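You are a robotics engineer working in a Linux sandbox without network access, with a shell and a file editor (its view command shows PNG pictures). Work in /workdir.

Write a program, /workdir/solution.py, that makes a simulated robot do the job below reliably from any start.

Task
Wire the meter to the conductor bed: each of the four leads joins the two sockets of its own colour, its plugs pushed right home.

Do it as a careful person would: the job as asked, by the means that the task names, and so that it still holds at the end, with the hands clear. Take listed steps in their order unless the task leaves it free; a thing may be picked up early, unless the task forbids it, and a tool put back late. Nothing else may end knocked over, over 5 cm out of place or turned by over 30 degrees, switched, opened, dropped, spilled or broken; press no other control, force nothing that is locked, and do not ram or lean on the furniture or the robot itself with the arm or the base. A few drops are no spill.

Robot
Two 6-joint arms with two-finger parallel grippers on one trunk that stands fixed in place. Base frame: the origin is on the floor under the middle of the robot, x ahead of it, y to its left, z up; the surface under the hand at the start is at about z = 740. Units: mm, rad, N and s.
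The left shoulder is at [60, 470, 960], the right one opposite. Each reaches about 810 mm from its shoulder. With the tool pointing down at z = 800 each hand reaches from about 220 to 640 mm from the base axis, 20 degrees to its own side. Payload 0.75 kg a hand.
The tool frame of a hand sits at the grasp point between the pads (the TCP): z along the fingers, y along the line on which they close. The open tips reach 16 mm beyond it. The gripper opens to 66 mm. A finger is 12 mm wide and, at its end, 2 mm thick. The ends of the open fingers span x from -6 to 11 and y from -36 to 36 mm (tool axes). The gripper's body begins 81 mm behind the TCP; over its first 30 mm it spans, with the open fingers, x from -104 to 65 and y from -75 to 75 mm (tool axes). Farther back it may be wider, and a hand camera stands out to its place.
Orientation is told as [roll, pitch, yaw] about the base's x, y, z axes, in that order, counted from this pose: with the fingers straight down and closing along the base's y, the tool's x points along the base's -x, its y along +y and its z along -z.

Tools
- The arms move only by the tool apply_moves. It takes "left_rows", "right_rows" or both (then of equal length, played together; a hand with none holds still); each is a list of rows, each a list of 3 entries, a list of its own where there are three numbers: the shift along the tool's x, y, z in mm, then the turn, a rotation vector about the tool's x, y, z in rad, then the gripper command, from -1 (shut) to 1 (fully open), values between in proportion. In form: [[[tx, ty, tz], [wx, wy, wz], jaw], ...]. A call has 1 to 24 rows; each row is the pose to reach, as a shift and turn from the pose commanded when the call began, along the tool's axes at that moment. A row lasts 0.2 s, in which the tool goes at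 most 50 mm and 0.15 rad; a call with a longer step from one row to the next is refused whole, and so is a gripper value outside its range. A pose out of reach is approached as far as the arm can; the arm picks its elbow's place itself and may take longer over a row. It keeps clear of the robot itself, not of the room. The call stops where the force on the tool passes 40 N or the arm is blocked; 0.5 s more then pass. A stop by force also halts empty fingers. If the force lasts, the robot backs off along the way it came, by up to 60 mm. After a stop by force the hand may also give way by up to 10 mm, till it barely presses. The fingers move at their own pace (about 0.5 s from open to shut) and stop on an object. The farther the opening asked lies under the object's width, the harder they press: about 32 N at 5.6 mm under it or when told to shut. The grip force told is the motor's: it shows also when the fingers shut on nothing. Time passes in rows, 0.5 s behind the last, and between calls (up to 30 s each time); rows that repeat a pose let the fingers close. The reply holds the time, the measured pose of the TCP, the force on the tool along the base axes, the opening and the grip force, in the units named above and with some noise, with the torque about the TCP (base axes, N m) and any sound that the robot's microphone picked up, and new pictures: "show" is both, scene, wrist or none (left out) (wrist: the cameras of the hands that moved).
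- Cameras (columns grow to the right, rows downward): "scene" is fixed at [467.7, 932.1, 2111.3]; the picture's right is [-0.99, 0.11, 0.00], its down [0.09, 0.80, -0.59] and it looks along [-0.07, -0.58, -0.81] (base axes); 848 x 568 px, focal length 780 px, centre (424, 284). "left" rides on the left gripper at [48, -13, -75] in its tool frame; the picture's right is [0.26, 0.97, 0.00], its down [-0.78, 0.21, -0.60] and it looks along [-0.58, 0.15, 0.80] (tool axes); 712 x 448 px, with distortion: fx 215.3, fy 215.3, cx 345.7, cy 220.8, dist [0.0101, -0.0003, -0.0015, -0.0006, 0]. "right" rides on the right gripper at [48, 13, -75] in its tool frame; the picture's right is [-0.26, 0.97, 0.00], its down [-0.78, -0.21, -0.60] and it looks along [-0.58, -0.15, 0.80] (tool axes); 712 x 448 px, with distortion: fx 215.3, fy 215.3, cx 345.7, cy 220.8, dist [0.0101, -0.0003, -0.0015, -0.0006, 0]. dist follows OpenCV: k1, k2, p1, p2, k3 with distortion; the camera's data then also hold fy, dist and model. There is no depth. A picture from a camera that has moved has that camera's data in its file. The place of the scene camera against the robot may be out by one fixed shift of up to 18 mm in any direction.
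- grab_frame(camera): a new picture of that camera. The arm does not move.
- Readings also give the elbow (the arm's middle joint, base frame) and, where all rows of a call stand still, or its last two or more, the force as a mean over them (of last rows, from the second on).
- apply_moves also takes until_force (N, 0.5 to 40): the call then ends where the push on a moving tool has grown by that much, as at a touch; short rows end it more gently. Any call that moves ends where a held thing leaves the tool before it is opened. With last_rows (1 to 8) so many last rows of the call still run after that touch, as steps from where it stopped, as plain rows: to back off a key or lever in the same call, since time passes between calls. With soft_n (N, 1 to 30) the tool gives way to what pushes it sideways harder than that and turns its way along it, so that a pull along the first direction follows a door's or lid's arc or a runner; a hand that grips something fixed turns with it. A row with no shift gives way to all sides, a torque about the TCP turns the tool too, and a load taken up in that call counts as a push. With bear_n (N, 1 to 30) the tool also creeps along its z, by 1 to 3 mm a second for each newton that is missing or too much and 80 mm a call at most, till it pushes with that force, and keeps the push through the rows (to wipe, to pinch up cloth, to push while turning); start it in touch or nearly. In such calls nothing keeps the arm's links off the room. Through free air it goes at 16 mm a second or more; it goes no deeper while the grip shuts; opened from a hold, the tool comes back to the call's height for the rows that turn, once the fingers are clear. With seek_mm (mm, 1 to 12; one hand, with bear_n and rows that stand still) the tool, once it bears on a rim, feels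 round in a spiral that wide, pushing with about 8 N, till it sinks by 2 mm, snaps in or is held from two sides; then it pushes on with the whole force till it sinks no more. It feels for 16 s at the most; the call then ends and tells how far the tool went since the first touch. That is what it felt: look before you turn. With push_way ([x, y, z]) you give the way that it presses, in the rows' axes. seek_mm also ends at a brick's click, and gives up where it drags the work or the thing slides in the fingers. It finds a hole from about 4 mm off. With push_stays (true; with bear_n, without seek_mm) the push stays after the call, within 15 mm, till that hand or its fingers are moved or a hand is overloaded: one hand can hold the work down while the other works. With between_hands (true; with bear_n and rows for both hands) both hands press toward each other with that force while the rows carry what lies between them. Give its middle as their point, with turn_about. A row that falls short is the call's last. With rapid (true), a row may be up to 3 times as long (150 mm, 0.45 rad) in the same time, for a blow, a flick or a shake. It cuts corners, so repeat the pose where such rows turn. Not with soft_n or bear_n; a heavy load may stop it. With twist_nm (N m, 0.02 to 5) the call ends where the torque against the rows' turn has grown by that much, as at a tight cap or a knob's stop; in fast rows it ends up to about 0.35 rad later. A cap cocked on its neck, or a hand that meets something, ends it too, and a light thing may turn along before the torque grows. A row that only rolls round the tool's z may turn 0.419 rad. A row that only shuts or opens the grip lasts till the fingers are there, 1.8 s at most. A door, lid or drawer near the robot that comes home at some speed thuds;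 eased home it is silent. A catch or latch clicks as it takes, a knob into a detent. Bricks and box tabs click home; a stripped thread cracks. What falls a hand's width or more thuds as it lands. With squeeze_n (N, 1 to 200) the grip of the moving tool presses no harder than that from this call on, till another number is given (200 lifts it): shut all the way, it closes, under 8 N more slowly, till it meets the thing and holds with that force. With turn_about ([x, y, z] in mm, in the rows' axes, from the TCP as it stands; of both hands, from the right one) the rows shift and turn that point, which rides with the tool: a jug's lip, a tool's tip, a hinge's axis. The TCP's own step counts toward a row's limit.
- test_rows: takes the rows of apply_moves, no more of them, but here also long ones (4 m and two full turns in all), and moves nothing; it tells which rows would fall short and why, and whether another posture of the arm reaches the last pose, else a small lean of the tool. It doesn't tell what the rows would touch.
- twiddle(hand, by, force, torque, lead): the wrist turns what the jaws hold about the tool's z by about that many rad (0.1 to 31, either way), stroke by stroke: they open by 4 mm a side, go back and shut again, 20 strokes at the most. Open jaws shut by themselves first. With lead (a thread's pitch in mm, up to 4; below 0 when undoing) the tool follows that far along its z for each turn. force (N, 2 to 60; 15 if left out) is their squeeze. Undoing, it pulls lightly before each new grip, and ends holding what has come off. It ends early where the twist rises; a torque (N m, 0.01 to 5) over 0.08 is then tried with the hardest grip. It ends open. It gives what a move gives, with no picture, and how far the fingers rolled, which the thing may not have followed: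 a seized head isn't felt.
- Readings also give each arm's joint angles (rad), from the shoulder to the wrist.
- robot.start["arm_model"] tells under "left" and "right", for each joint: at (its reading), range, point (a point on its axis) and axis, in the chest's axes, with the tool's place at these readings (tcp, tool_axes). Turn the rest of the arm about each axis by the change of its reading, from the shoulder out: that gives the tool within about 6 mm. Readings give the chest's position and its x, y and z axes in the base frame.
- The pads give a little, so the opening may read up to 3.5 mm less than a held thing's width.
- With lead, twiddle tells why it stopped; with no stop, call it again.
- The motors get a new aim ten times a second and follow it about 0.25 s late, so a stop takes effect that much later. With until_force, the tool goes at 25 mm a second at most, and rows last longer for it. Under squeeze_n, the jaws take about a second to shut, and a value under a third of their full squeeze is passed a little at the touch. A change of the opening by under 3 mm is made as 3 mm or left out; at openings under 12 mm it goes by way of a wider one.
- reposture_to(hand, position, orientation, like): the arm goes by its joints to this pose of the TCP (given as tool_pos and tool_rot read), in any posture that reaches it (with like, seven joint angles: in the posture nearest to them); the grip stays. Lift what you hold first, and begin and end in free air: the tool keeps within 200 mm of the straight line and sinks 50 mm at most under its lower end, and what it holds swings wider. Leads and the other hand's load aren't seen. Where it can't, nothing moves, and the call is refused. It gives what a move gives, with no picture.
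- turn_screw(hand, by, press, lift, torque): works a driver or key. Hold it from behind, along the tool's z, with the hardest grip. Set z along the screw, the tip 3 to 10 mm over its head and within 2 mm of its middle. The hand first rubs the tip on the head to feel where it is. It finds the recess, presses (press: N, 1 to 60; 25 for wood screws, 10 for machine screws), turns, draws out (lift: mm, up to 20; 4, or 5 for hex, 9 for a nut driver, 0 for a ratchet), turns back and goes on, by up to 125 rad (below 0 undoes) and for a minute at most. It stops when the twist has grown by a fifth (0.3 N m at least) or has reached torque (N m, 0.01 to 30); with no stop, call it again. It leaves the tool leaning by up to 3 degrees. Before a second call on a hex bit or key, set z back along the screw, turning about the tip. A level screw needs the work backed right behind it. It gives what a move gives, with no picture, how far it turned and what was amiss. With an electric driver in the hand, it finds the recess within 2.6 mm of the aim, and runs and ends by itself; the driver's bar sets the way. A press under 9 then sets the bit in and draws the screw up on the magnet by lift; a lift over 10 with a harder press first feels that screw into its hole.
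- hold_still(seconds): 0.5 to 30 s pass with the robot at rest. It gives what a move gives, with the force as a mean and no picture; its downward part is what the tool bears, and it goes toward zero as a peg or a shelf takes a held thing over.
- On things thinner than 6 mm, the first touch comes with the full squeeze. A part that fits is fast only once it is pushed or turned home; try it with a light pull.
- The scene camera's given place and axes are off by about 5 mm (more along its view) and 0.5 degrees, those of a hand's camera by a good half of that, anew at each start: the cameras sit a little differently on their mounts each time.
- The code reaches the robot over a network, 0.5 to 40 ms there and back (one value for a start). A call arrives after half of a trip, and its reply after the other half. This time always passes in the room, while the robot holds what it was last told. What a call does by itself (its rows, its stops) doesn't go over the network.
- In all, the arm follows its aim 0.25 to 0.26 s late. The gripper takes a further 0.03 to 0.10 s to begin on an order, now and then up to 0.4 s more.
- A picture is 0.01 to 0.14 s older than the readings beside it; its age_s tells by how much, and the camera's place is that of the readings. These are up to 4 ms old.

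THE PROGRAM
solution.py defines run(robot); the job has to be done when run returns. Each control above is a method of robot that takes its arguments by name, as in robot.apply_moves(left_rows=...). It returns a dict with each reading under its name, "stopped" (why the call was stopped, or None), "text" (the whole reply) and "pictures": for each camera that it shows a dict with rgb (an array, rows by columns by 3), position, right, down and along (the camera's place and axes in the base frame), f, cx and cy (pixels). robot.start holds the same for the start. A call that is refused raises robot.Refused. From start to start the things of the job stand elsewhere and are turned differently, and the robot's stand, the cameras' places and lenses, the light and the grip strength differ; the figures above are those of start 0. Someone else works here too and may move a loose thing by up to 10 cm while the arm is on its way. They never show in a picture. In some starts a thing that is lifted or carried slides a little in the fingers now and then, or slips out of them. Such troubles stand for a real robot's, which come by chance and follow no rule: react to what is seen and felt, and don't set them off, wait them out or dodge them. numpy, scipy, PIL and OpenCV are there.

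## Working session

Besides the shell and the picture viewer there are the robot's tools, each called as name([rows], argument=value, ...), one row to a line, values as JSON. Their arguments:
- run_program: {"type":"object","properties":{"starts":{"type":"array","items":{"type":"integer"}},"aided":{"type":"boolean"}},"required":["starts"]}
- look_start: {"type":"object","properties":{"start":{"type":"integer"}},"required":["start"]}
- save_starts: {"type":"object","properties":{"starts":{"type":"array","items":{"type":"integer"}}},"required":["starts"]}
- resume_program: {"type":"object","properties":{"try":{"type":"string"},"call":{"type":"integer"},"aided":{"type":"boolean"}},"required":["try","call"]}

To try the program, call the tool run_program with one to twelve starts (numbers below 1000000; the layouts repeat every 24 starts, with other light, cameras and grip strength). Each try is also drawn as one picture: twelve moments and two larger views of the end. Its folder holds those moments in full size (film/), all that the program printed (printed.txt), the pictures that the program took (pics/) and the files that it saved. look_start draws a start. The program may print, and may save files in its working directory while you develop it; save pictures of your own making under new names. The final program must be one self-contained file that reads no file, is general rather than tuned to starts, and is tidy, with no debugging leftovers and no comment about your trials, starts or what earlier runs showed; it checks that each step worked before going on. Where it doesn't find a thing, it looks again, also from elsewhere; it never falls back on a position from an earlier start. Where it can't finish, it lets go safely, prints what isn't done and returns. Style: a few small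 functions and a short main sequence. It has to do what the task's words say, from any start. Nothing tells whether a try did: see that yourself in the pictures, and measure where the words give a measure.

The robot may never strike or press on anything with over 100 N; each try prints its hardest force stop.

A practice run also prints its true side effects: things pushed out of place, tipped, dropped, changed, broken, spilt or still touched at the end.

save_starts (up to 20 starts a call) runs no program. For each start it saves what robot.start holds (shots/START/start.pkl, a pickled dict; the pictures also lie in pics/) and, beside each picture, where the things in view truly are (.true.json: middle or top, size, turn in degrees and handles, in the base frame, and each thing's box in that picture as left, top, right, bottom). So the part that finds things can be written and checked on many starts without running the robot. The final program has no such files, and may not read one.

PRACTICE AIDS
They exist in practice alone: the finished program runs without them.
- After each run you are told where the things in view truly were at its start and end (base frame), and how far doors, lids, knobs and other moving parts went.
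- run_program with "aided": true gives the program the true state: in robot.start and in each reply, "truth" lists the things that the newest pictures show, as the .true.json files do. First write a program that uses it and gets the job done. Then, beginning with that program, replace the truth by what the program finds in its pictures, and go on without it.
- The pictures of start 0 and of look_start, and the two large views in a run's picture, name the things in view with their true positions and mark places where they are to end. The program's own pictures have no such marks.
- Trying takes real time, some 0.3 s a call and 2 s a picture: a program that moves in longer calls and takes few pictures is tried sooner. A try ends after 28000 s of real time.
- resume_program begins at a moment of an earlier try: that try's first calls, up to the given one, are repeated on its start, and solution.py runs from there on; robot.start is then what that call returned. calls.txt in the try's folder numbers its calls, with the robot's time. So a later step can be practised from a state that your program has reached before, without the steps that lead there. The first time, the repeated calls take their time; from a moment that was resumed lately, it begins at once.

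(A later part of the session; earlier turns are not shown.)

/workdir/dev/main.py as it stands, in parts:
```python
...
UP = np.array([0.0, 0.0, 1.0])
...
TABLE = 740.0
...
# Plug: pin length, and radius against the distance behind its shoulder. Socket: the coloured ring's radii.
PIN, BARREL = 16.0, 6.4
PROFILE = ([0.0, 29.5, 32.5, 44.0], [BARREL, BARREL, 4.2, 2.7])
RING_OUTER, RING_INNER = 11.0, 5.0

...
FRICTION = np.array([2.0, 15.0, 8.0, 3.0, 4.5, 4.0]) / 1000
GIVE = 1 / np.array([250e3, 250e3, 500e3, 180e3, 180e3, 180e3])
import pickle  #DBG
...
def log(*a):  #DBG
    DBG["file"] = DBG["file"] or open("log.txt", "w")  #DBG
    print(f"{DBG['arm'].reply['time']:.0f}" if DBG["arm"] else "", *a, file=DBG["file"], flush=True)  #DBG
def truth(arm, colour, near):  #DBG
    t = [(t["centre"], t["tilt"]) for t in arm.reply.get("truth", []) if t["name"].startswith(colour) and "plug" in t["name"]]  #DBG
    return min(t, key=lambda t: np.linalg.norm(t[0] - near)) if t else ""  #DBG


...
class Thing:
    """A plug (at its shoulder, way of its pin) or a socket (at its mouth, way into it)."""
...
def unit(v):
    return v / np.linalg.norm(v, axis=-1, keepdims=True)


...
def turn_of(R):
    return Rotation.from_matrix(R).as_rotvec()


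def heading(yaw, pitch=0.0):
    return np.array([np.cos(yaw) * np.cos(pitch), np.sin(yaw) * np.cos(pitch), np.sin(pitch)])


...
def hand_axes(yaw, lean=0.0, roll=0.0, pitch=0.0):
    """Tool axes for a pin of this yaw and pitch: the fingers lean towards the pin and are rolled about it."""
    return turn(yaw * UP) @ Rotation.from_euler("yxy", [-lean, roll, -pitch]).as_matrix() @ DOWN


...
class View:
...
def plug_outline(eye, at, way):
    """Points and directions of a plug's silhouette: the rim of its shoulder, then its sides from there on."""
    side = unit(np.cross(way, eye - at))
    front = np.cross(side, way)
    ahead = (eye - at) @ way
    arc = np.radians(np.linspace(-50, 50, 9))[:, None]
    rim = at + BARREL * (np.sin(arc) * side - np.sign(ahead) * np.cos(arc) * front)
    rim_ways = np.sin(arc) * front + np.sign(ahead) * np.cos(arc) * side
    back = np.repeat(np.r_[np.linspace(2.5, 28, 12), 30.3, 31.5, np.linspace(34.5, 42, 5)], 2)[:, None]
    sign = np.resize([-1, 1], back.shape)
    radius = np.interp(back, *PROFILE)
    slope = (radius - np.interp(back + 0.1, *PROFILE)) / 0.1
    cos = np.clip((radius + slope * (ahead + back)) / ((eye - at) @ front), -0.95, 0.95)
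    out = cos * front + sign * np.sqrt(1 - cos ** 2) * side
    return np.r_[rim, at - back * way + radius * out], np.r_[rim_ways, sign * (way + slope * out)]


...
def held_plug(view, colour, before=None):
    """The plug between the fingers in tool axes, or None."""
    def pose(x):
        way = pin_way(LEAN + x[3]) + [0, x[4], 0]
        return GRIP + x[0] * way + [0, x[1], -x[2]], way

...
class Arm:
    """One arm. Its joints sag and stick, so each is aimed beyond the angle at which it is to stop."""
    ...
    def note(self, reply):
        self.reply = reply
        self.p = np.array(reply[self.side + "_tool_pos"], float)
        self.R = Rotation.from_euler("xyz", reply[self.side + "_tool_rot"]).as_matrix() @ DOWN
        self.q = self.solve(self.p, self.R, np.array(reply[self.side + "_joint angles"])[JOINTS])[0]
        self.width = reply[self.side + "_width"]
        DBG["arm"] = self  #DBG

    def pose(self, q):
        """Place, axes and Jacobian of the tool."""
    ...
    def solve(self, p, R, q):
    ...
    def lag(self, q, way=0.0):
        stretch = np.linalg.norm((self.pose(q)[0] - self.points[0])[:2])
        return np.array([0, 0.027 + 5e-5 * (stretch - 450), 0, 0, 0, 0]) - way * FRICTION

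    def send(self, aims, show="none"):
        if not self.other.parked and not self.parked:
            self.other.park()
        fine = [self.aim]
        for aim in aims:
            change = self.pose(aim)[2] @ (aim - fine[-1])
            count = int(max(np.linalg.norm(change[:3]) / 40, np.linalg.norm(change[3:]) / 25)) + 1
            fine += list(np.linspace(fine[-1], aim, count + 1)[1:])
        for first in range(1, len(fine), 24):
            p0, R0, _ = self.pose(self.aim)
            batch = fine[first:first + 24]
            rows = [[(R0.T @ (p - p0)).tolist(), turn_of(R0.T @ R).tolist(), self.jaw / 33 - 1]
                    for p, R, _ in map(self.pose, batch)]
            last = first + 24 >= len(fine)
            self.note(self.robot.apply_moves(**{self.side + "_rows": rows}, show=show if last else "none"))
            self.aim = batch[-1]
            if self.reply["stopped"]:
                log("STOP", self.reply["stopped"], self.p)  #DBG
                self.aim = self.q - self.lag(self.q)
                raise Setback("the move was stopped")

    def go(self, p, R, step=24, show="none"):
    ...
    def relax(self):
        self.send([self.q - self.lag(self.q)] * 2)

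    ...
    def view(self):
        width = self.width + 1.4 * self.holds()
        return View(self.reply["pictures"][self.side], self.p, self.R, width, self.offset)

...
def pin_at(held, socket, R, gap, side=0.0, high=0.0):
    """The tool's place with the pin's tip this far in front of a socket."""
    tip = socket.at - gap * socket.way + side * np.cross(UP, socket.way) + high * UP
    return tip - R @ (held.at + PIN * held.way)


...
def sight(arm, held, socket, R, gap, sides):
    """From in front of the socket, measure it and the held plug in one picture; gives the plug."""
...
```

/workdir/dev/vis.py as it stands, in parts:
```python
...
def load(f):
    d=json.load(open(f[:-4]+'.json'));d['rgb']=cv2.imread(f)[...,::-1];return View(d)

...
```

```bash
cd /workdir && cat > dev/t12.py <<'E'
import numpy as np,pickle
np.set_printoptions(precision=2,suppress=True,linewidth=200)
H=pickle.load(open('runs/011_start0/hist.pkl','rb'))
H=[h for h in H if h[0]=='left']
print(H[22][3]);print(H[22][2])
for s,aim,q,J,F,M in H[18:58]:
    print(((aim-q)*1000).round(),(J@(aim-q)*[1,1,1,1000,1000,1000]).round(1),np.array(F),M, (q*1000).round())
E
python3 dev/t12.py; python3 -c "
import pickle,numpy as np
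np.set_printoptions(precision=3,suppress=True)
d=pickle.load(open('/workdir/shots/0/start.pkl','rb'))
for k,v in d['arm_model']['left'].items(): print(k,np.array(v))
"
```

```text
[[-395.   -122.75 -240.12  -97.91 -118.38    0.05]
 [-431.7   120.2   235.13  -85.98  147.57    0.02]
 [  -0.   -584.8  -326.8   -17.2   -64.      0.01]
 [   0.      0.7     0.7    -0.62    0.74   -0.31]
 [   0.      0.71    0.71    0.61    0.65    0.16]
 [  -1.      0.     -0.      0.5     0.13    0.94]]
[ 0.77  0.81  1.28 -0.15  0.72  0.9 ]
[ -4. -20.  -7.   6.   6.  -7.] [  4.2  -1.9  13.1 -15.8 -12.3   1.5] [-8.2  8.1  2.1] [-0.16, -0.21, -0.09] [ 797.  743. 1372. -184.  685.  956.]
[ -3. -15. -10.   4.   4.  -3.] [  4.6  -2.4  11.5 -15.9 -12.8   3.5] [-7.5  7.6  2.3] [-0.06, -0.1, -0.1] [ 779.  775. 1335. -173.  687.  928.]
[ -2. -17. -12.  -1.   8.  -1.] [  4.9  -2.9  13.6 -13.7 -16.9   1.3] [-8.   7.9  1.5] [-0.13, -0.22, -0.09] [ 771.  787. 1316. -162.  693.  913.]
[ -8. -17. -16.  -2.   4.  -3.] [  8.7  -1.3  14.6 -17.3 -22.    5. ] [-13.5  10.6   3.4] [-0.17, -0.26, -0.08] [ 772.  795. 1302. -157.  704.  906.]
[-16. -20. -13.  -3.  -2.  -6.] [ 12.6   1.5  16.2 -21.  -28.    8.8] [-16.5  11.4   3.7] [-0.14, -0.2, -0.04] [ 775.  808. 1281. -151.  718.  899.]
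[ -0. -34.   2.  -3.  -1.   2.] [  4.3  -3.7  19.7 -22.6 -26.1   0.3] [-0.6  0.4 -0.3] [-0.03, 0.08, 0.08] [ 775.  809. 1280. -148.  720.  897.]
[  6. -52.   6. -11.  -5.  16.] [  4.1  -7.1  27.6 -35.9 -38.6   2.8] [ 10.5 -10.9  -6.1] [0.14, 0.26, 0.07] [ 807.  735. 1427. -191.  649.  975.]
[  6. -17.   5.  -7.   5.   9.] [-1.3 -1.9  7.9 -3.6 -8.  -0.5] [ 0.6 -1.   4.1] [0.26, 0.1, -0.01] [ 807.  742. 1430. -199.  626.  986.]
[ -5. -15. -10.   2.   4.  -6.] [  5.5  -1.6  11.2 -13.7 -14.2   1.2] [-7.7  9.6  3. ] [-0.26, -0.09, -0.05] [ 796.  763. 1381. -187.  656.  962.]
[ -3. -15. -11.   6.   5.  -7.] [  4.6  -2.7  11.9 -15.9 -12.8   0.5] [-10.2   7.8   2.1] [-0.13, -0.21, -0.07] [ 780.  774. 1333. -174.  691.  933.]
[ -3. -20.  -1.   2.  -2.  -5.] [  3.7  -1.8  12.  -15.7 -16.   -1.5] [-10.3   9.3   1.6] [-0.13, -0.24, -0.1] [ 773.  788. 1303. -166.  707.  921.]
[ -4. -16.  -9.   1.   1.  -4.] [  5.3  -2.1  11.9 -15.7 -16.9   0.5] [-10.6   9.5   3.1] [-0.15, -0.26, -0.04] [ 769.  793. 1293. -161.  711.  910.]
[ -9. -12. -16.   1.  -2. -14.] [  8.9  -1.6  12.2 -17.3 -22.9  -4.2] [-16.2  12.6   7.3] [-0.07, -0.31, 0.03] [ 769.  798. 1282. -156.  722.  911.]
[ -0. -34.   0.   2.  -1.  -4.] [  4.   -3.9  19.7 -23.5 -24.3  -3. ] [ 6.3 -6.5  1.1] [0.15, 0.12, 0.13] [ 769.  798. 1281. -158.  723.  915.]
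[  4. -48.   2.  -2.  -3.  -1.] [  4.1  -7.2  26.6 -34.5 -34.4  -5.6] [ 10.3 -11.   -5.6] [0.12, 0.22, 0.08] [ 810.  730. 1429. -200.  650.  992.]
[ -4. -52.   7.   1.   4.  -6.] [  5.3  -2.2  26.4 -28.1 -28.6  -0.3] [ 8.4 -8.  -7.3] [-0.15, -0.25, -0.12] [ 810.  722. 1435. -195.  652.  984.]
[ -2. -15.  -6.   6.   6.  -7.] [  2.8  -2.   10.2 -12.1  -9.1  -0.2] [-8.6  8.6  1.6] [-0.13, -0.23, -0.1] [ 790.  739. 1385. -185.  670.  953.]
[ -2. -16.  -3.  -1.  -3.   3.] [  3.6  -2.   10.3 -15.7 -14.8   4.4] [-9.9  8.8  1.2] [-0.13, -0.22, -0.05] [ 774.  765. 1330. -164.  701.  914.]
[ -5. -18.  -7.  -1.  -2.  -3.] [  6.2  -1.5  12.8 -17.3 -19.9   2.4] [-11.7  10.3   3.8] [-0.15, -0.25, -0.04] [ 770.  777. 1310. -156.  714.  904.]
[-12. -20.  -9.  -2.  -3.  -2.] [  9.5   0.5  14.6 -20.1 -23.9   8.5] [-12.6   9.8   0.8] [-0.17, -0.15, -0.02] [ 771.  788. 1293. -150.  723.  894.]
[-12. -22.  -9.   0.  -3.  -6.] [  9.7   0.   16.  -21.9 -25.    5.9] [-13.7  11.1   2.3] [-0.1, -0.19, -0.03] [ 766.  800. 1276. -148.  731.  889.]
[ -0. -34.  -0.   1.   0.  -2.] [  4.1  -3.9  19.8 -23.4 -24.4  -1. ] [ 3.7 -3.1 -1.5] [-0.09, 0.07, 0.06] [ 766.  800. 1276. -149.  731.  891.]
[  6. -53.  14.  -6. -13.  11.] [  2.5  -6.5  26.1 -37.8 -36.9  -0.8] [ 10.7 -10.7  -6.5] [0.15, 0.23, 0.05] [ 803.  725. 1423. -192.  664.  972.]
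[  1. -16. -14.   4.  12.  -3.] [  2.8  -4.3  12.3 -13.2 -11.1  -0.5] [-7.4  9.3  1.1] [-0.25, -0.1, 0.0] [ 816.  730. 1409. -203.  661.  994.]
[ -4. -16.  -9.   0.   8.  -1.] [  4.3  -1.2  11.6 -11.3 -12.    4.1] [-8.8  9.9  2.8] [-0.14, -0.25, -0.09] [ 799.  755. 1356. -179.  684.  953.]
[ -1. -17.  -5.  -1.  -3.  -2.] [  4.   -2.7  11.4 -15.7 -17.8  -1.6] [-8.5  9.1  1.9] [-0.28, -0.15, -0.01] [ 783.  776. 1312. -167.  713.  931.]
[ -4. -18. -11.   8.   7.  -7.] [  4.7  -2.5  13.4 -18.  -12.1   3. ] [-9.5  8.9  2. ] [-0.14, -0.21, -0.06] [ 779.  787. 1294. -168.  717.  922.]
[-10. -20. -10.   3.   0.  -7.] [  8.3  -0.4  14.9 -20.5 -20.1   5.1] [-13.4  10.4   2.5] [-0.12, -0.23, -0.09] [ 779.  799. 1275. -159.  732.  913.]
[-17. -20. -13.   2.  -2. -10.] [ 12.3   1.8  16.2 -22.3 -25.    8.4] [-14.5  11.9   2.6] [-0.11, -0.24, -0.02] [ 781.  808. 1259. -153.  742.  907.]
[ -1. -34.  -0.   0.  -0.  -1.] [  4.3  -3.7  19.9 -23.9 -24.1  -0. ] [-2.2  1.4 -1.2] [-0.1, 0.03, 0.01] [ 782.  808. 1259. -153.  742.  908.]
[  2. -55.  13.  -4. -11.   6.] [  3.7  -5.7  27.3 -38.4 -36.5  -0.8] [ 11.3 -11.4  -6.3] [0.11, 0.23, 0.1] [ 817.  736. 1403. -197.  673.  987.]
[ -5. -52.  10.   6.   5.  -2.] [  4.3  -1.   25.6 -29.5 -22.4   7.4] [  9.9 -10.   -6.7] [-0.17, -0.24, -0.1] [ 816.  718. 1418. -197.  661.  981.]
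[ -1. -11. -14.   3.   6.   0.] [  4.   -3.8  10.8 -15.8 -12.3   3.5] [-9.1  9.4  1.7] [-0.22, -0.13, -0.04] [ 794.  732. 1379. -181.  689.  948.]
[ -0. -16. -11.   0.   5.  -2.] [  3.7  -3.3  12.2 -13.8 -15.6  -1. ] [-9.5  8.4  1.6] [-0.15, -0.22, -0.07] [ 780.  754. 1336. -166.  707.  926.]
[ -2. -18.  -9.  -0.   4.  -2.] [  4.4  -2.8  13.1 -14.9 -17.   -0.2] [-8.9  7.9  2. ] [-0.14, -0.22, -0.08] [ 773.  766. 1315. -158.  717.  914.]
[ -7. -17. -11.  -1.   0.  -5.] [  7.2  -1.3  13.4 -16.6 -21.1   1.2] [-12.5  10.7   2. ] [-0.1, -0.21, -0.04] [ 772.  774. 1298. -153.  728.  907.]
[-15. -21. -10.  -1.  -2.  -8.] [ 11.1   1.6  15.7 -20.4 -25.1   7. ] [-13.6  10.2   2.7] [-0.1, -0.19, -0.03] [ 775.  788. 1280. -149.  739.  901.]
[ -2. -33.  -1.   6.   1. -17.] [  4.3  -3.4  19.7 -21.8 -22.9 -10.4] [ 7.  -6.  -0.9] [0.21, 0.21, 0.0] [ 778.  787. 1281. -155.  737.  918.]
[ -1. -50.   4.   9.  -2. -11.] [  4.2  -5.5  26.8 -36.8 -29.2  -5.2] [ 10.7 -10.1  -5.8] [0.17, 0.26, 0.1] [ 818.  711. 1430. -207.  667. 1000.]
[ -4. -11. -11.  -0. -10.  -5.] [  6.4  -4.2  10.4 -22.4 -22.   -2.8] [-7.4  7.4  3.7] [0.2, 0.18, 0.06] [ 817.  721. 1431. -198.  654.  993.]
at [0.885 0.172 0.    1.442 0.001 1.542 0.881]
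range [[-3.054  3.054]
 [-1.815  1.222]
 [ 0.     0.   ]
 [ 0.035  3.107]
 [-3.054  3.054]
 [-1.833  2.199]
 [-3.054  3.054]]
point [[ 60.  470.  -48. ]
 [ 60.  470.    0. ]
 [ 60.  470.    0. ]
 [129.7 384.9 285.4]
 [256.3 230.3 276.8]
 [319.6 153.  272.5]
 [318.6 154.1 167.8]]
axis [[ 0.     0.    -1.   ]
 [ 0.774  0.634  0.   ]
 [ 0.     0.     0.   ]
 [ 0.774  0.634  0.   ]
 [-0.633  0.773  0.043]
 [ 0.774  0.634 -0.001]
 [ 0.01  -0.01   1.   ]]
slides [False False False False False False False]
tcp [317.7 155.   72.8]
tool_axes [[-1.     0.003  0.009]
 [ 0.003  1.     0.01 ]
 [-0.009  0.01  -1.   ]]
```

```bash
cd /workdir && for i in 0 1 2 3 4 5 6 7 8 9 10 11; do d=runs/008_start$i; echo $i $(stat -c '%y' $d/solution.py | cut -c12-19) $(stat -c '%y' $d/pics/$(ls -tr $d/pics | head -1) | cut -c12-19) $(stat -c '%y' $d/printed.txt | cut -c12-19) $(tail -1 $d/calls.txt); done; for r in 009 010 011 012; do d=runs/${r}_start0; echo $r $(stat -c '%y' $d/solution.py | cut -c12-19) $(stat -c '%y' $d/printed.txt | cut -c12-19) $(tail -1 $d/calls.txt) $(ls $d/pics | grep -c png); done; nproc; free -g
```

```text
0 05:36:06 00:00:00 05:36:41 16 43.1 s apply_moves
1 05:36:27 00:00:00 05:37:00 16 43.6 s apply_moves
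2 05:36:30 00:00:00 05:37:04 16 43.4 s apply_moves
3 05:36:53 00:00:00 05:37:22 16 43.9 s apply_moves
4 05:36:25 00:00:00 05:37:00 16 43.5 s apply_moves
5 05:36:04 00:00:00 05:36:38 16 43.7 s apply_moves
6 05:36:04 00:00:00 05:36:39 16 43.1 s apply_moves
7 05:36:53 00:00:00 05:37:24 16 43.6 s apply_moves
8 05:36:52 00:00:00 05:37:22 16 43.4 s apply_moves
9 05:36:06 00:00:00 05:36:41 16 43.9 s apply_moves
10 05:36:30 00:00:00 05:37:04 16 43.2 s apply_moves
11 05:36:51 00:00:00 05:37:20 16 43.5 s apply_moves
009 05:48:04 05:48:26 9 21.9 s apply_moves 9
010 05:49:59 05:49:59 22 41.5 s apply_moves 22
011 05:53:13 05:53:13 106 160.8 s apply_moves 70
012 05:59:45 05:59:45 82 236.8 s apply_moves 58
2
               total        used        free      shared  buff/cache   available
Mem:               3           0           3           0           0           3
Swap:              0           0           0
```

```bash
cd /workdir && cat > dev/e4.py <<'E'
def run(robot):
    arms = left, right = Arm(robot, "left"), Arm(robot, "right")
    left.other, right.other = right, left
    a=left;a.jaw=0;H=[]
    for lean,roll in((0,0),(35,0),(0,30)):
        R=hand_axes(-0.85,np.radians(lean),np.radians(roll))
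        p=np.array([335,150,TABLE])-R@[3,0,16]
        a.go(p+25*UP,R);a.go(p-2*UP,R,6)
        p0,R0,_=a.pose(a.aim)
        log('==',lean,roll)
        for d in([0,0,0],[0,0,-6],[0,0,-12],[0,0,-18],[0,0,-24],[0,0,-30],[0,0,-36],[6,6,-36],[12,12,-36],[0,0,-36],[3,-3,-36],[6,-6,-36]):
            aim=a.solve(p0+d,R0,a.aim)[0]
            try: a.send([(aim+a.aim)/2,aim,aim,aim])
            except Setback: break
            J=a.pose(a.q)[2];F=np.array(a.reply['left_force']);H.append((lean,roll,a.aim,a.q,J,F,a.R))
            log(d,((a.aim-a.q)*1000).round(),a.p,F,a.reply['left_ft_torque'],-J[:3].T@F/1000)
        a.relax();a.go(p+40*UP,R)
    pickle.dump(H,open('hist.pkl','wb'))
E
cat dev/main.py dev/e4.py > solution.py
```

```text
(no output)
```

run_program(starts=[0], aided=true)

```text
start 0: the program crashed; ended at 40 s after 29 calls; force stops 2, the hardest at 42 N; side effects: none; picture: runs/014_start0/film.png
truly, at the start (base frame, mm): blue meter lead middle [406.0, 169.0, 743.0]; blue banana plug middle [389.0, 11.0, 746.0], turned 97.0 degrees; blue banana plug middle [443.0, 14.0, 746.0], turned 143.0 degrees; red meter lead middle [227.0, 230.0, 743.0]; red banana plug middle [222.0, 70.0, 746.0], turned 69.0 degrees; red banana plug middle [276.0, 78.0, 746.0], turned 88.0 degrees; black meter lead middle [337.0, -324.0, 744.0]; black banana plug middle [412.0, -182.0, 746.0], turned 54.0 degrees; black banana plug middle [453.0, -215.0, 746.0], turned -171.0 degrees; yellow meter lead middle [335.0, -230.0, 744.0]; yellow banana plug middle [249.0, -94.0, 746.0], turned -153.0 degrees; yellow banana plug middle [300.0, -77.0, 746.0], turned -158.0 degrees
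truly, at the end (base frame, mm): blue meter lead middle [406.0, 169.0, 743.0]; blue banana plug middle [389.0, 11.0, 746.0], turned 97.0 degrees; blue banana plug middle [443.0, 14.0, 746.0], turned 143.0 degrees; red meter lead middle [227.0, 230.0, 743.0]; red banana plug middle [222.0, 70.0, 746.0], turned 69.0 degrees; red banana plug middle [276.0, 78.0, 746.0], turned 88.0 degrees; black meter lead middle [337.0, -324.0, 744.0]; black banana plug middle [412.0, -182.0, 746.0], turned 54.0 degrees; black banana plug middle [453.0, -215.0, 746.0], turned -171.0 degrees; yellow meter lead middle [335.0, -230.0, 744.0]; yellow banana plug middle [249.0, -94.0, 746.0], turned -153.0 degrees; yellow banana plug middle [300.0, -77.0, 746.0], turned -158.0 degrees
Traceback (most recent call last):
  File "solution.py", line 860, in run
    a.relax();a.go(p+40*UP,R)
    ~~~~~~~^^
  File "solution.py", line 452, in relax
    self.send([self.q - self.lag(self.q)] * 2)
    ~~~~~~~~~^^^^^^^^^^^^^^^^^^^^^^^^^^^^^^^^^
  File "solution.py", line 424, in send
    self.note(self.robot.apply_moves(**{self.side + "_rows": rows}, show=show if last else "none"))
              ~~~~~~~~~~~~~~~~~~~~~~^^^^^^^^^^^^^^^^^^^^^^^^^^^^^^^^^^^^^^^^^^^^^^^^^^^^^^^^^^^^^^
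Refused: row 1 steps farther than a row can; nothing moved
```

```bash
cd /workdir && cat runs/014_start0/log.txt
```

```text
7 == 0 0
9 [0, 0, 0] [-2. -9.  8. -2. -7.  1.] [337.4 147.9 756.1] [ 0.2 -0.2  9.8] [0.25, 0.32, 0.0] [ 0.01  4.22  2.14  0.01  0.05 -0.  ]
10 [0, 0, -6] [ -2.   5.   8.  -2. -21.   1.] [337.5 147.9 756. ] [-3.6  5.2 23.4] [0.45, 0.46, 0.03] [ 0.28  8.66  2.2   0.09 -1.26  0.  ]
11 STOP stopped in row 4 (left hand): the force on the tool passed its limit at 42 N (the readings are from after the stop); the commanded pose is now the measured one [337.6 147.8 756.3]
18 == 35 0
19 [0, 0, 0] [ 1. -5. -8.  3. -6. -5.] [331.3 152.9 758.1] [-10.3  13.2  24.2] [0.4, 0.36, -0.11] [ 0.31  6.72 -1.89 -0.04  0.09 -0.  ]
20 STOP stopped in row 3 (left hand): the force on the tool passed its limit at 40 N (the readings are from after the stop); the commanded pose is now the measured one [331.9 152.  758.4]
24 == 0 30
25 [0, 0, 0] [  222.   346.  -567.  1785.  -908. -1739.] [330.7 156.9 795.4] [-3.1  5.3  2.7] [-0.03, -0.23, 0.01] [ 0.46  0.12 -1.9  -0.04 -0.39  0.  ]
26 [0, 0, -6] [  208.   339.  -558.  1783.  -887. -1745.] [328.7 152.2 789.9] [-3.4  4.   4.8] [0.03, 0.27, 0.0] [-0.01  1.1  -1.04 -0.02 -0.26  0.  ]
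28 [0, 0, -12] [  201.   329.  -547.  1815.  -870. -1780.] [328.6 148.4 784. ] [-3.4  5.6  4.9] [0.09, 0.31, 0.01] [ 0.41  0.91 -1.58 -0.04 -0.3   0.  ]
29 [0, 0, -18] [  193.   321.  -534.  1828.  -850. -1793.] [329.3 144.  779.1] [-3.2  5.   5.1] [0.05, 0.27, -0.03] [ 0.3   1.09 -1.29 -0.04 -0.24  0.  ]
30 [0, 0, -24] [  183.   321.  -528.  1809.  -834. -1780.] [328.2 140.2 775.7] [-3.7  4.2  5. ] [0.05, 0.32, 0.0] [-0.1   1.09 -1.18 -0.02 -0.32  0.  ]
32 [0, 0, -30] [  174.   316.  -521.  1838.  -814. -1813.] [327.2 136.6 770.5] [-4.   5.1  4.6] [0.07, 0.28, 0.02] [ 0.03  0.74 -1.69 -0.04 -0.45  0.  ]
33 [0, 0, -36] [  166.   311.  -510.  1827.  -799. -1808.] [327.2 132.1 765.9] [-3.1  4.8  3.3] [0.09, 0.2, -0.11] [ 0.23  0.31 -1.68 -0.05 -0.4   0.  ]
34 [6, 6, -36] [  165.   291.  -490.  1943.  -783. -1920.] [332.8 133.7 762.4] [-4.4  3.7  4.7] [0.01, 0.04, 0.07] [-0.47  0.92 -1.31 -0.01 -0.47  0.  ]
36 [12, 12, -36] [  171.   272.  -470.  2060.  -772. -2033.] [340.3 137.2 759.2] [-3.9  3.1  5.2] [0.0, 0.04, 0.07] [-0.43  1.29 -0.87  0.   -0.3   0.  ]
37 [0, 0, -36] [  170.   287.  -500.  1863.  -794. -1841.] [328.9 132.6 758.6] [ 5.1 -5.2 -9. ] [0.06, 0.12, -0.13] [ 0.32 -2.43  1.02  0.01  0.26 -0.  ]
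38 [3, -3, -36] [  164.   295.  -512.  1757.  -811. -1741.] [328.7 131.6 759. ] [ 0.2 -1.6 -5.7] [-0.03, -0.27, 0.01] [-0.36 -2.18 -0.74 -0.01 -0.42  0.  ]
40 [6, -6, -36] [  161.   304.  -521.  1674.  -828. -1665.] [330.2 129.6 760.3] [-0.3 -2.7 -5.8] [0.0, -0.33, 0.0] [-0.83 -2.12 -0.53  0.01 -0.51  0.  ]
```

```bash
cd /workdir && cat > dev/e4.py <<'E'
def run(robot):
    arms = left, right = Arm(robot, "left"), Arm(robot, "right")
    left.other, right.other = right, left
    a=left;a.jaw=0;H=[]
    rad=unit(np.array([275,-320,0.]));tan=np.cross(UP,rad)
    for lean,roll,seq in((0,0,[(0,0,2),(0,0,4),(0,0,6),(0,0,8),(0,4,8),(0,8,8),(0,12,8),(0,16,8),(0,8,8),(0,0,8),(0,-8,8),(0,-16,8)]),(0,0,[(0,0,4),(0,0,8),(3,0,8),(6,0,8),(9,0,8),(12,0,8),(6,0,8),(0,0,8),(-6,0,8),(-12,0,8)]),(35,0,[(0,0,2),(0,0,4),(0,0,6),(0,0,8),(2,0,8),(4,0,8),(6,0,8)]),(-25,0,[(0,0,2),(0,0,4),(0,0,6),(0,0,8),(0,0,10)])):
        R=hand_axes(-0.85,np.radians(lean),np.radians(roll))
        p=np.array([335,150,TABLE])-R@[3,0,16]
        a.go(p+25*UP,R);a.go(p+1*UP,R,6)
        p0,R0,_=a.pose(a.aim)
        log('==',lean,roll)
        for d in [(0,0,0)]+seq:
            aim=a.solve(p0+d[0]*rad+d[1]*tan-d[2]*UP,R0,a.aim)[0]
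            try: a.send([(aim+a.aim)/2,aim,aim,aim])
            except Setback: break
            J=a.pose(a.q)[2];F=np.array(a.reply['left_force']);H.append((lean,roll,a.aim,a.q,J,F,a.R))
            log(d,((a.aim-a.q)*1000).round(),(a.p-p)@np.c_[rad,tan,UP],F@np.c_[rad,tan,UP],a.reply['left_ft_torque'],-J[:3].T@F/1000)
        a.relax();a.go(p+40*UP,R)
    pickle.dump(H,open('hist.pkl','wb'))
E
cat dev/main.py dev/e4.py > solution.py
```

```text
(no output)
```

run_program(starts=[0], aided=true)

```text
start 0: the program ran to its end; ended at 65 s after 46 calls; force stops 2, the hardest at 40 N; side effects: none; picture: runs/015_start0/film.png
truly, at the start (base frame, mm): blue meter lead middle [406.0, 169.0, 743.0]; blue banana plug middle [389.0, 11.0, 746.0], turned 97.0 degrees; blue banana plug middle [443.0, 14.0, 746.0], turned 143.0 degrees; red meter lead middle [227.0, 230.0, 743.0]; red banana plug middle [222.0, 70.0, 746.0], turned 69.0 degrees; red banana plug middle [276.0, 78.0, 746.0], turned 88.0 degrees; black meter lead middle [337.0, -324.0, 744.0]; black banana plug middle [412.0, -182.0, 746.0], turned 54.0 degrees; black banana plug middle [453.0, -215.0, 746.0], turned -171.0 degrees; yellow meter lead middle [335.0, -230.0, 744.0]; yellow banana plug middle [249.0, -94.0, 746.0], turned -153.0 degrees; yellow banana plug middle [300.0, -77.0, 746.0], turned -158.0 degrees
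truly, at the end (base frame, mm): blue meter lead middle [406.0, 169.0, 743.0]; blue banana plug middle [389.0, 11.0, 746.0], turned 97.0 degrees; blue banana plug middle [443.0, 14.0, 746.0], turned 143.0 degrees; red meter lead middle [227.0, 230.0, 743.0]; red banana plug middle [222.0, 70.0, 746.0], turned 69.0 degrees; red banana plug middle [276.0, 78.0, 746.0], turned 88.0 degrees; black meter lead middle [337.0, -324.0, 744.0]; black banana plug middle [412.0, -182.0, 746.0], turned 54.0 degrees; black banana plug middle [453.0, -215.0, 746.0], turned -171.0 degrees; yellow meter lead middle [335.0, -230.0, 744.0]; yellow banana plug middle [249.0, -94.0, 746.0], turned -153.0 degrees; yellow banana plug middle [300.0, -77.0, 746.0], turned -158.0 degrees
```

```bash
cd /workdir && cat runs/015_start0/log.txt
```

```text
7 == 0 0
9 (0, 0, 0) [ -1. -10.   8.  -2.  -5.  -1.] [0.47 0.94 1.9 ] [1.51 0.68 2.6 ] [0.14, 0.24, 0.06] [ 0.29  1.41  1.17  0.1   0.3  -0.  ]
10 (0, 0, 2) [-1. -6.  4. -2. -3. -3.] [-0.11  1.18  0.6 ] [1.21 0.94 4.  ] [0.16, 0.24, 0.04] [ 0.4   1.94  1.33  0.13  0.24 -0.  ]
11 (0, 0, 4) [-1. -3.  5. -2. -9. -3.] [-0.19  1.24  0.2 ] [-5.06  0.4  12.3 ] [0.12, 0.18, 0.09] [ 0.17  4.19  0.42  0.06 -1.01  0.  ]
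13 (0, 0, 6) [ -1.   2.   4.  -2. -11.  -3.] [-0.12  1.32  0.2 ] [-3.98  0.12 19.7 ] [0.35, 0.37, 0.06] [ 0.06  7.56  2.4   0.02 -0.79  0.  ]
14 (0, 0, 8) [ -1.   7.   3.  -2. -15.  -2.] [-0.12  1.32  0.1 ] [-4.48 -0.76 23.2 ] [0.46, 0.4, 0.05] [-0.32  8.94  2.91 -0.1  -0.89  0.  ]
15 (0, 4, 8) [-10.   7.   3.  -2. -15. -12.] [-0.13  1.46  0.1 ] [-6.23 -2.95 24.3 ] [0.52, 0.41, 0.03] [-1.25  9.05  2.4  -0.4  -1.24  0.  ]
17 (0, 8, 8) [-18.   7.   3.  -5. -15. -16.] [-0.13  1.46  0.1 ] [-9.78 -2.02 23.1 ] [0.29, 0.2, 0.03] [-0.84  7.82  0.67 -0.27 -1.95  0.  ]
18 (0, 12, 8) [-27.   7.   3.  -7. -15. -16.] [-0.06  1.4   0.1 ] [-10.83  -3.09  21.6 ] [0.18, 0.1, 0.03] [-1.3   6.96 -0.08 -0.42 -2.16  0.  ]
19 (0, 16, 8) [-35.   7.   2. -10. -15. -17.] [-0.06  1.4   0.1 ] [-11.86  -6.29  20.5 ] [0.1, 0.07, 0.06] [-2.66  6.28 -0.74 -0.86 -2.38  0.  ]
21 (0, 8, 8) [-16.   7.   3. -10. -15.   2.] [-0.06  1.4   0.1 ] [-16.72  -3.04  23.2 ] [-0.04, 0.16, 0.07] [-1.27  6.44 -2.21 -0.41 -3.34  0.  ]
22 (0, 0, 8) [ -1.   6.   5.  -2. -18.   9.] [-0.12  1.32  0.1 ] [-8.16  0.94 19.5 ] [0.11, 0.16, -0.02] [ 0.41  6.62  0.61  0.13 -1.63  0.  ]
23 (0, -8, 8) [ 17.   7.   3.   2. -15.  12.] [-0.05  1.25  0.1 ] [-8.91  2.52 24.1 ] [0.38, 0.35, -0.02] [ 1.08  8.42  1.24  0.35 -1.78  0.  ]
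25 (0, -16, 8) [ 34.   7.   3.   8. -15.  18.] [-0.05  1.25  0.2 ] [-8.6   4.88 21.9 ] [0.24, 0.23, -0.04] [ 2.08  7.55  0.92  0.68 -1.72  0.  ]
29 == 0 0
30 (0, 0, 0) [ -2. -11.   7.   3.  -6.  -4.] [-1.83  0.41  0.3 ] [ 0.38 -0.33 10.7 ] [0.21, 0.19, -0.02] [-0.14  4.6   2.35 -0.05  0.06 -0.  ]
32 (0, 0, 4) [ -1.  -1.   5.   3. -11.  -4.] [-1.76  0.49  0.2 ] [-0.93  0.14 18.5 ] [0.26, 0.24, -0.03] [ 0.06  7.64  3.4   0.02 -0.2   0.  ]
33 (0, 0, 8) [ -1.   9.   5.   3. -21.  -4.] [-1.7   0.56  0.2 ] [-8.71 -0.16 26.5 ] [0.33, 0.29, -0.05] [-0.07  9.44  1.79 -0.02 -1.77  0.  ]
34 (3, 0, 8) [ -1.  14.  -6.   3. -18.  -4.] [-1.56  0.57  0.2 ] [-22.42  -0.77  28.6 ] [-0.06, -0.08, -0.03] [-0.32  7.54 -3.51 -0.1  -4.52  0.  ]
36 STOP stopped in row 4 (left hand): the force on the tool passed its limit at 40 N (the readings are from after the stop); the commanded pose is now the measured one [337.6 148.7 756.2]
42 == 35 0
43 (0, 0, 0) [-3. -9. -8. -7. -2.  6.] [ 1.67 -0.73  3.67] [-10.42   0.91  14.1 ] [0.33, 0.25, -0.11] [ 0.37  3.77 -1.4  -0.05 -0.05 -0.  ]
44 (0, 0, 2) [ -4.  -2.  -8. -13.  -7.  12.] [ 2.03 -0.78  3.67] [-12.96  -2.04  18.  ] [0.31, 0.32, 0.06] [-0.87  4.9  -1.62  0.09 -0.03  0.  ]
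46 (0, 0, 4) [-3.  0. -9. -8. -2.  9.] [ 3.15 -0.55  3.17] [-15.69  -1.68  25.  ] [0.35, 0.39, 0.05] [-0.72  7.29 -1.23  0.08  0.39 -0.  ]
47 (0, 0, 6) [ -3.   5. -10.  -7.  -0.   8.] [ 3.71 -0.51  3.17] [-17.68  -1.55  28.4 ] [0.4, 0.42, 0.05] [-0.66  8.32 -1.33  0.07  0.51 -0.  ]
48 STOP stopped in row 4 (left hand): the force on the tool passed its limit at 40 N (the readings are from after the stop); the commanded pose is now the measured one [332.3 151.6 758.2]
55 == -25 0
56 (0, 0, 0) [ -2. -10.  -7.   3.  -6.   4.] [ 0.6  -0.19  2.87] [-12.89  -0.27   7.7 ] [-0.1, -0.19, -0.04] [-0.12  0.7  -3.26 -0.05 -2.98  0.  ]
57 (0, 0, 2) [ -2.  -7.  -6.   2. -12.   3.] [ 0.66 -0.12  2.77] [-9.58 -0.87 13.7 ] [0.04, -0.02, -0.05] [-0.38  3.96 -1.12 -0.17 -2.89  0.  ]
59 (0, 0, 4) [ -2.  -3.  -6.   2. -15.   3.] [ 0.66 -0.12  2.77] [-6.07 -0.32 16.7 ] [0.26, 0.1, -0.08] [-0.14  5.97  0.6  -0.07 -2.51  0.  ]
60 (0, 0, 6) [ -2.   1.  -6.   2. -19.   3.] [ 0.73 -0.04  2.77] [-6.71 -0.3  18.2 ] [0.16, 0.09, -0.08] [-0.13  6.49  0.62 -0.07 -2.76  0.  ]
61 (0, 0, 8) [ -2.   5.  -7.   2. -23.   3.] [ 0.73 -0.04  2.77] [-10.89   0.52  22.5 ] [0.22, 0.13, -0.07] [ 0.22  7.5  -0.14  0.1  -3.87  0.  ]
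63 (0, 0, 10) [ -1.   9.  -7.   1. -26.   4.] [ 0.73 -0.04  2.67] [-17.21   0.68  25.  ] [0.03, -0.11, -0.1] [ 0.29  7.29 -1.94  0.13 -5.23  0.  ]
```

```bash
cd /workdir
python3 - <<'E'
s=open('dev/main.py').read()
s=s.replace("PIN, BARREL = 16.0, 6.4\nPROFILE = ([0.0, 29.5, 32.5, 44.0], [BARREL, BARREL, 4.2, 2.7])\nRING_OUTER, RING_INNER = 11.0, 5.0","PIN, BARREL = 16.0, 6.2\nPROFILE = ([0.0, 29.0, 32.0, 43.0], [BARREL, BARREL, 4.1, 2.6])\nRING_OUTER, RING_INNER = 11.1, 5.05")
s=s.replace("np.r_[np.linspace(2.5, 28, 12), 30.3, 31.5, np.linspace(34.5, 42, 5)]","np.r_[np.linspace(2.5, 27.5, 12), 29.8, 31, np.linspace(34, 41, 5)]")
s=s.replace("[250e3, 250e3, 500e3, 180e3, 180e3, 180e3]","[80e3, 280e3, 350e3, 90e3, 110e3, 100e3]")
s=s.replace("""            change = self.pose(aim)[2] @ (aim - fine[-1])
            count = int(max(np.linalg.norm(change[:3]) / 40, np.linalg.norm(change[3:]) / 25)) + 1
""","""            (p0, R0, _), (p, R, _) = self.pose(fine[-1]), self.pose(aim)
            count = int(max(np.linalg.norm(p - p0) / 40, np.linalg.norm(turn_of(R0.T @ R)) / 0.125, abs(aim - fine[-1]).max() / 0.25)) + 1
""")
open('dev/main.py','w').write(s)
E
cat > dev/e5.py <<'E'
def resume(robot,side,jaw=0):
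    st=pickle.load(open('/workdir/shots/0/start.pkl','rb'))
    for k in('arm_model','chest position'): robot.start.setdefault(k,st[k])
    arms = left, right = Arm(robot, "left"), Arm(robot, "right")
    left.other, right.other = right, left
    left.offset,right.offset=np.array([-0.12,0.22,0.03]),np.array([-0.66,-0.4,4.42])
    a=left if side=='left' else right;a.other.parked=True;a.jaw=jaw;a.aim=a.q-a.lag(a.q);a.note(robot.start);return a
def run(robot):
    side='left' if robot.start['left_tool_pos'][0]>440 else 'right'
    arm=resume(robot,side);y=arm.p[1]
    socket=Thing('blue',np.array([522,-23.,784]),heading(0)) if side=='left' else Thing('black',np.array([519,-63.,788]),heading(0)) if y>-100 else Thing('blue',np.array([520,-218.,787]),heading(0))
    held=held_plug(arm.view(),socket.colour);R=arm.R
    def tip(): return arm.p + arm.R @ (held.at + PIN * held.way) - socket.at
    def st(n): log('   ',n,tip(),arm.reply[side+'_force'],truth(arm,socket.colour,socket.at))
    def press(f):
        J = arm.pose(arm.q)[2]
        motion = np.linalg.solve(J, np.r_[socket.way*np.sign(f), 0, 0, 0])
        aim = arm.q - arm.lag(arm.q, np.clip(2000 * motion, -1, 1)) + GIVE * (J[:3].T @ socket.way*f)
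        arm.send(list(np.linspace(arm.aim, aim, 4)[1:]) + [aim] * 2,'wrist');st(f)
    for s,h in((0,0),(0,4),(0,-4),(4,0),(-4,0),(0,0)):
        log('==',s,h)
        arm.go(pin_at(held,socket,R,30),R,6)
        held = sight(arm, held, socket, R, 20, (0, 4, -4))
        arm.go(pin_at(held, socket, R, 5, s, h), R, 5);st('near')
        arm.go(pin_at(held, socket, R, -1, s, h), R, 3);st('touch')
        press(5);press(9)
        if tip()[0]>4:
            for f in(9,13,17,17,21): press(f)
            arm.relax();st('relax')
            for f in(-2,-4,-6,-8,-10,-13):
                press(f)
                if tip()[0]<4: break
        arm.relax();st('relax')
E
cat dev/main.py dev/e5.py > solution.py
```

```text
(no output)
```

resume_program(try="013_start0", call=41, aided=true)

```text
start 0: the program crashed; ended at 93 s after 0 calls; force stops 0; side effects: ohm black lead b is still touched; picture: runs/016_start0/film.png
truly, at the start (base frame, mm): blue meter lead middle [406.0, 169.0, 743.0]; blue banana plug middle [389.0, 11.0, 746.0], turned 97.0 degrees; blue banana plug middle [443.0, 14.0, 746.0], turned 143.0 degrees; red meter lead middle [227.0, 230.0, 743.0]; red banana plug middle [222.0, 70.0, 746.0], turned 69.0 degrees; red banana plug middle [276.0, 78.0, 746.0], turned 88.0 degrees; black meter lead middle [337.0, -324.0, 744.0]; black banana plug middle [412.0, -182.0, 746.0], turned 54.0 degrees; black banana plug middle [453.0, -215.0, 746.0], turned -171.0 degrees; yellow meter lead middle [335.0, -230.0, 744.0]; yellow banana plug middle [249.0, -94.0, 746.0], turned -153.0 degrees; yellow banana plug middle [300.0, -77.0, 746.0], turned -158.0 degrees
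truly, at the end (base frame, mm): blue meter lead middle [406.0, 169.0, 743.0]; blue banana plug middle [389.0, 11.0, 746.0], turned 97.0 degrees; blue banana plug middle [443.0, 14.0, 746.0], turned 143.0 degrees; red meter lead middle [227.0, 230.0, 743.0]; red banana plug middle [222.0, 70.0, 746.0], turned 69.0 degrees; red banana plug middle [276.0, 78.0, 746.0], turned 88.0 degrees; black meter lead middle [341.0, -123.0, 753.0]; black banana plug middle [459.0, -166.0, 746.0], turned 57.0 degrees; black banana plug middle [501.0, -73.0, 788.0], turned 110.0 degrees; yellow meter lead middle [330.0, -232.0, 743.0]; yellow banana plug middle [250.0, -94.0, 746.0], turned -125.0 degrees; yellow banana plug middle [300.0, -77.0, 746.0], turned -28.0 degrees
Traceback (most recent call last):
  File "solution.py", line 855, in run
    held=held_plug(arm.view(),socket.colour);R=arm.R
                   ~~~~~~~~^^
  File "solution.py", line 463, in view
    return View(self.reply["pictures"][self.side], self.p, self.R, width, self.offset)
                ~~~~~~~~~~~~~~~~~~~~~~^^^^^^^^^^^
KeyError: 'right'
```

```bash
cd /workdir; cat $(ls -td runs/*/ | head -1)/log.txt | cut -c1-230
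```

```text
cat: runs/016_start0//log.txt: No such file or directory
```

```bash
cd /workdir && awk '$2>316 && $2<323 || $2>483 && $2<489' runs/013_start0/calls.txt; sed -i 's/held=held_plug(arm.view(),socket.colour);R=arm.R/arm.send([arm.aim],"wrist");held=held_plug(arm.view(),socket.colour);R=arm.R/' dev/e5.py; cat dev/main.py dev/e5.py > solution.py
```

```text
173 316.8 s apply_moves
174 318.3 s apply_moves
175 319.9 s apply_moves
176 321.8 s apply_moves
269 483.5 s apply_moves
270 485.0 s apply_moves
271 486.6 s apply_moves
272 488.6 s apply_moves
```

resume_program(try="013_start0", call=30, aided=true)

```text
start 0: the program ran to its end; ended at 172 s after 67 calls; force stops 0; side effects: ohm black lead b is still touched; picture: runs/017_start0/film.png
truly, at the start (base frame, mm): blue meter lead middle [406.0, 169.0, 743.0]; blue banana plug middle [389.0, 11.0, 746.0], turned 97.0 degrees; blue banana plug middle [443.0, 14.0, 746.0], turned 143.0 degrees; red meter lead middle [227.0, 230.0, 743.0]; red banana plug middle [222.0, 70.0, 746.0], turned 69.0 degrees; red banana plug middle [276.0, 78.0, 746.0], turned 88.0 degrees; black meter lead middle [337.0, -324.0, 744.0]; black banana plug middle [412.0, -182.0, 746.0], turned 54.0 degrees; black banana plug middle [453.0, -215.0, 746.0], turned -171.0 degrees; yellow meter lead middle [335.0, -230.0, 744.0]; yellow banana plug middle [249.0, -94.0, 746.0], turned -153.0 degrees; yellow banana plug middle [300.0, -77.0, 746.0], turned -158.0 degrees
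truly, at the end (base frame, mm): blue meter lead middle [406.0, 169.0, 743.0]; blue banana plug middle [389.0, 11.0, 746.0], turned 97.0 degrees; blue banana plug middle [443.0, 14.0, 746.0], turned 143.0 degrees; red meter lead middle [227.0, 230.0, 743.0]; red banana plug middle [222.0, 70.0, 746.0], turned 69.0 degrees; red banana plug middle [276.0, 78.0, 746.0], turned 88.0 degrees; black meter lead middle [341.0, -123.0, 752.0]; black banana plug middle [459.0, -167.0, 746.0], turned 56.0 degrees; black banana plug middle [501.0, -76.0, 784.0], turned 111.0 degrees; yellow meter lead middle [331.0, -232.0, 743.0]; yellow banana plug middle [250.0, -94.0, 746.0], turned -129.0 degrees; yellow banana plug middle [300.0, -77.0, 746.0], turned -56.0 degrees
```

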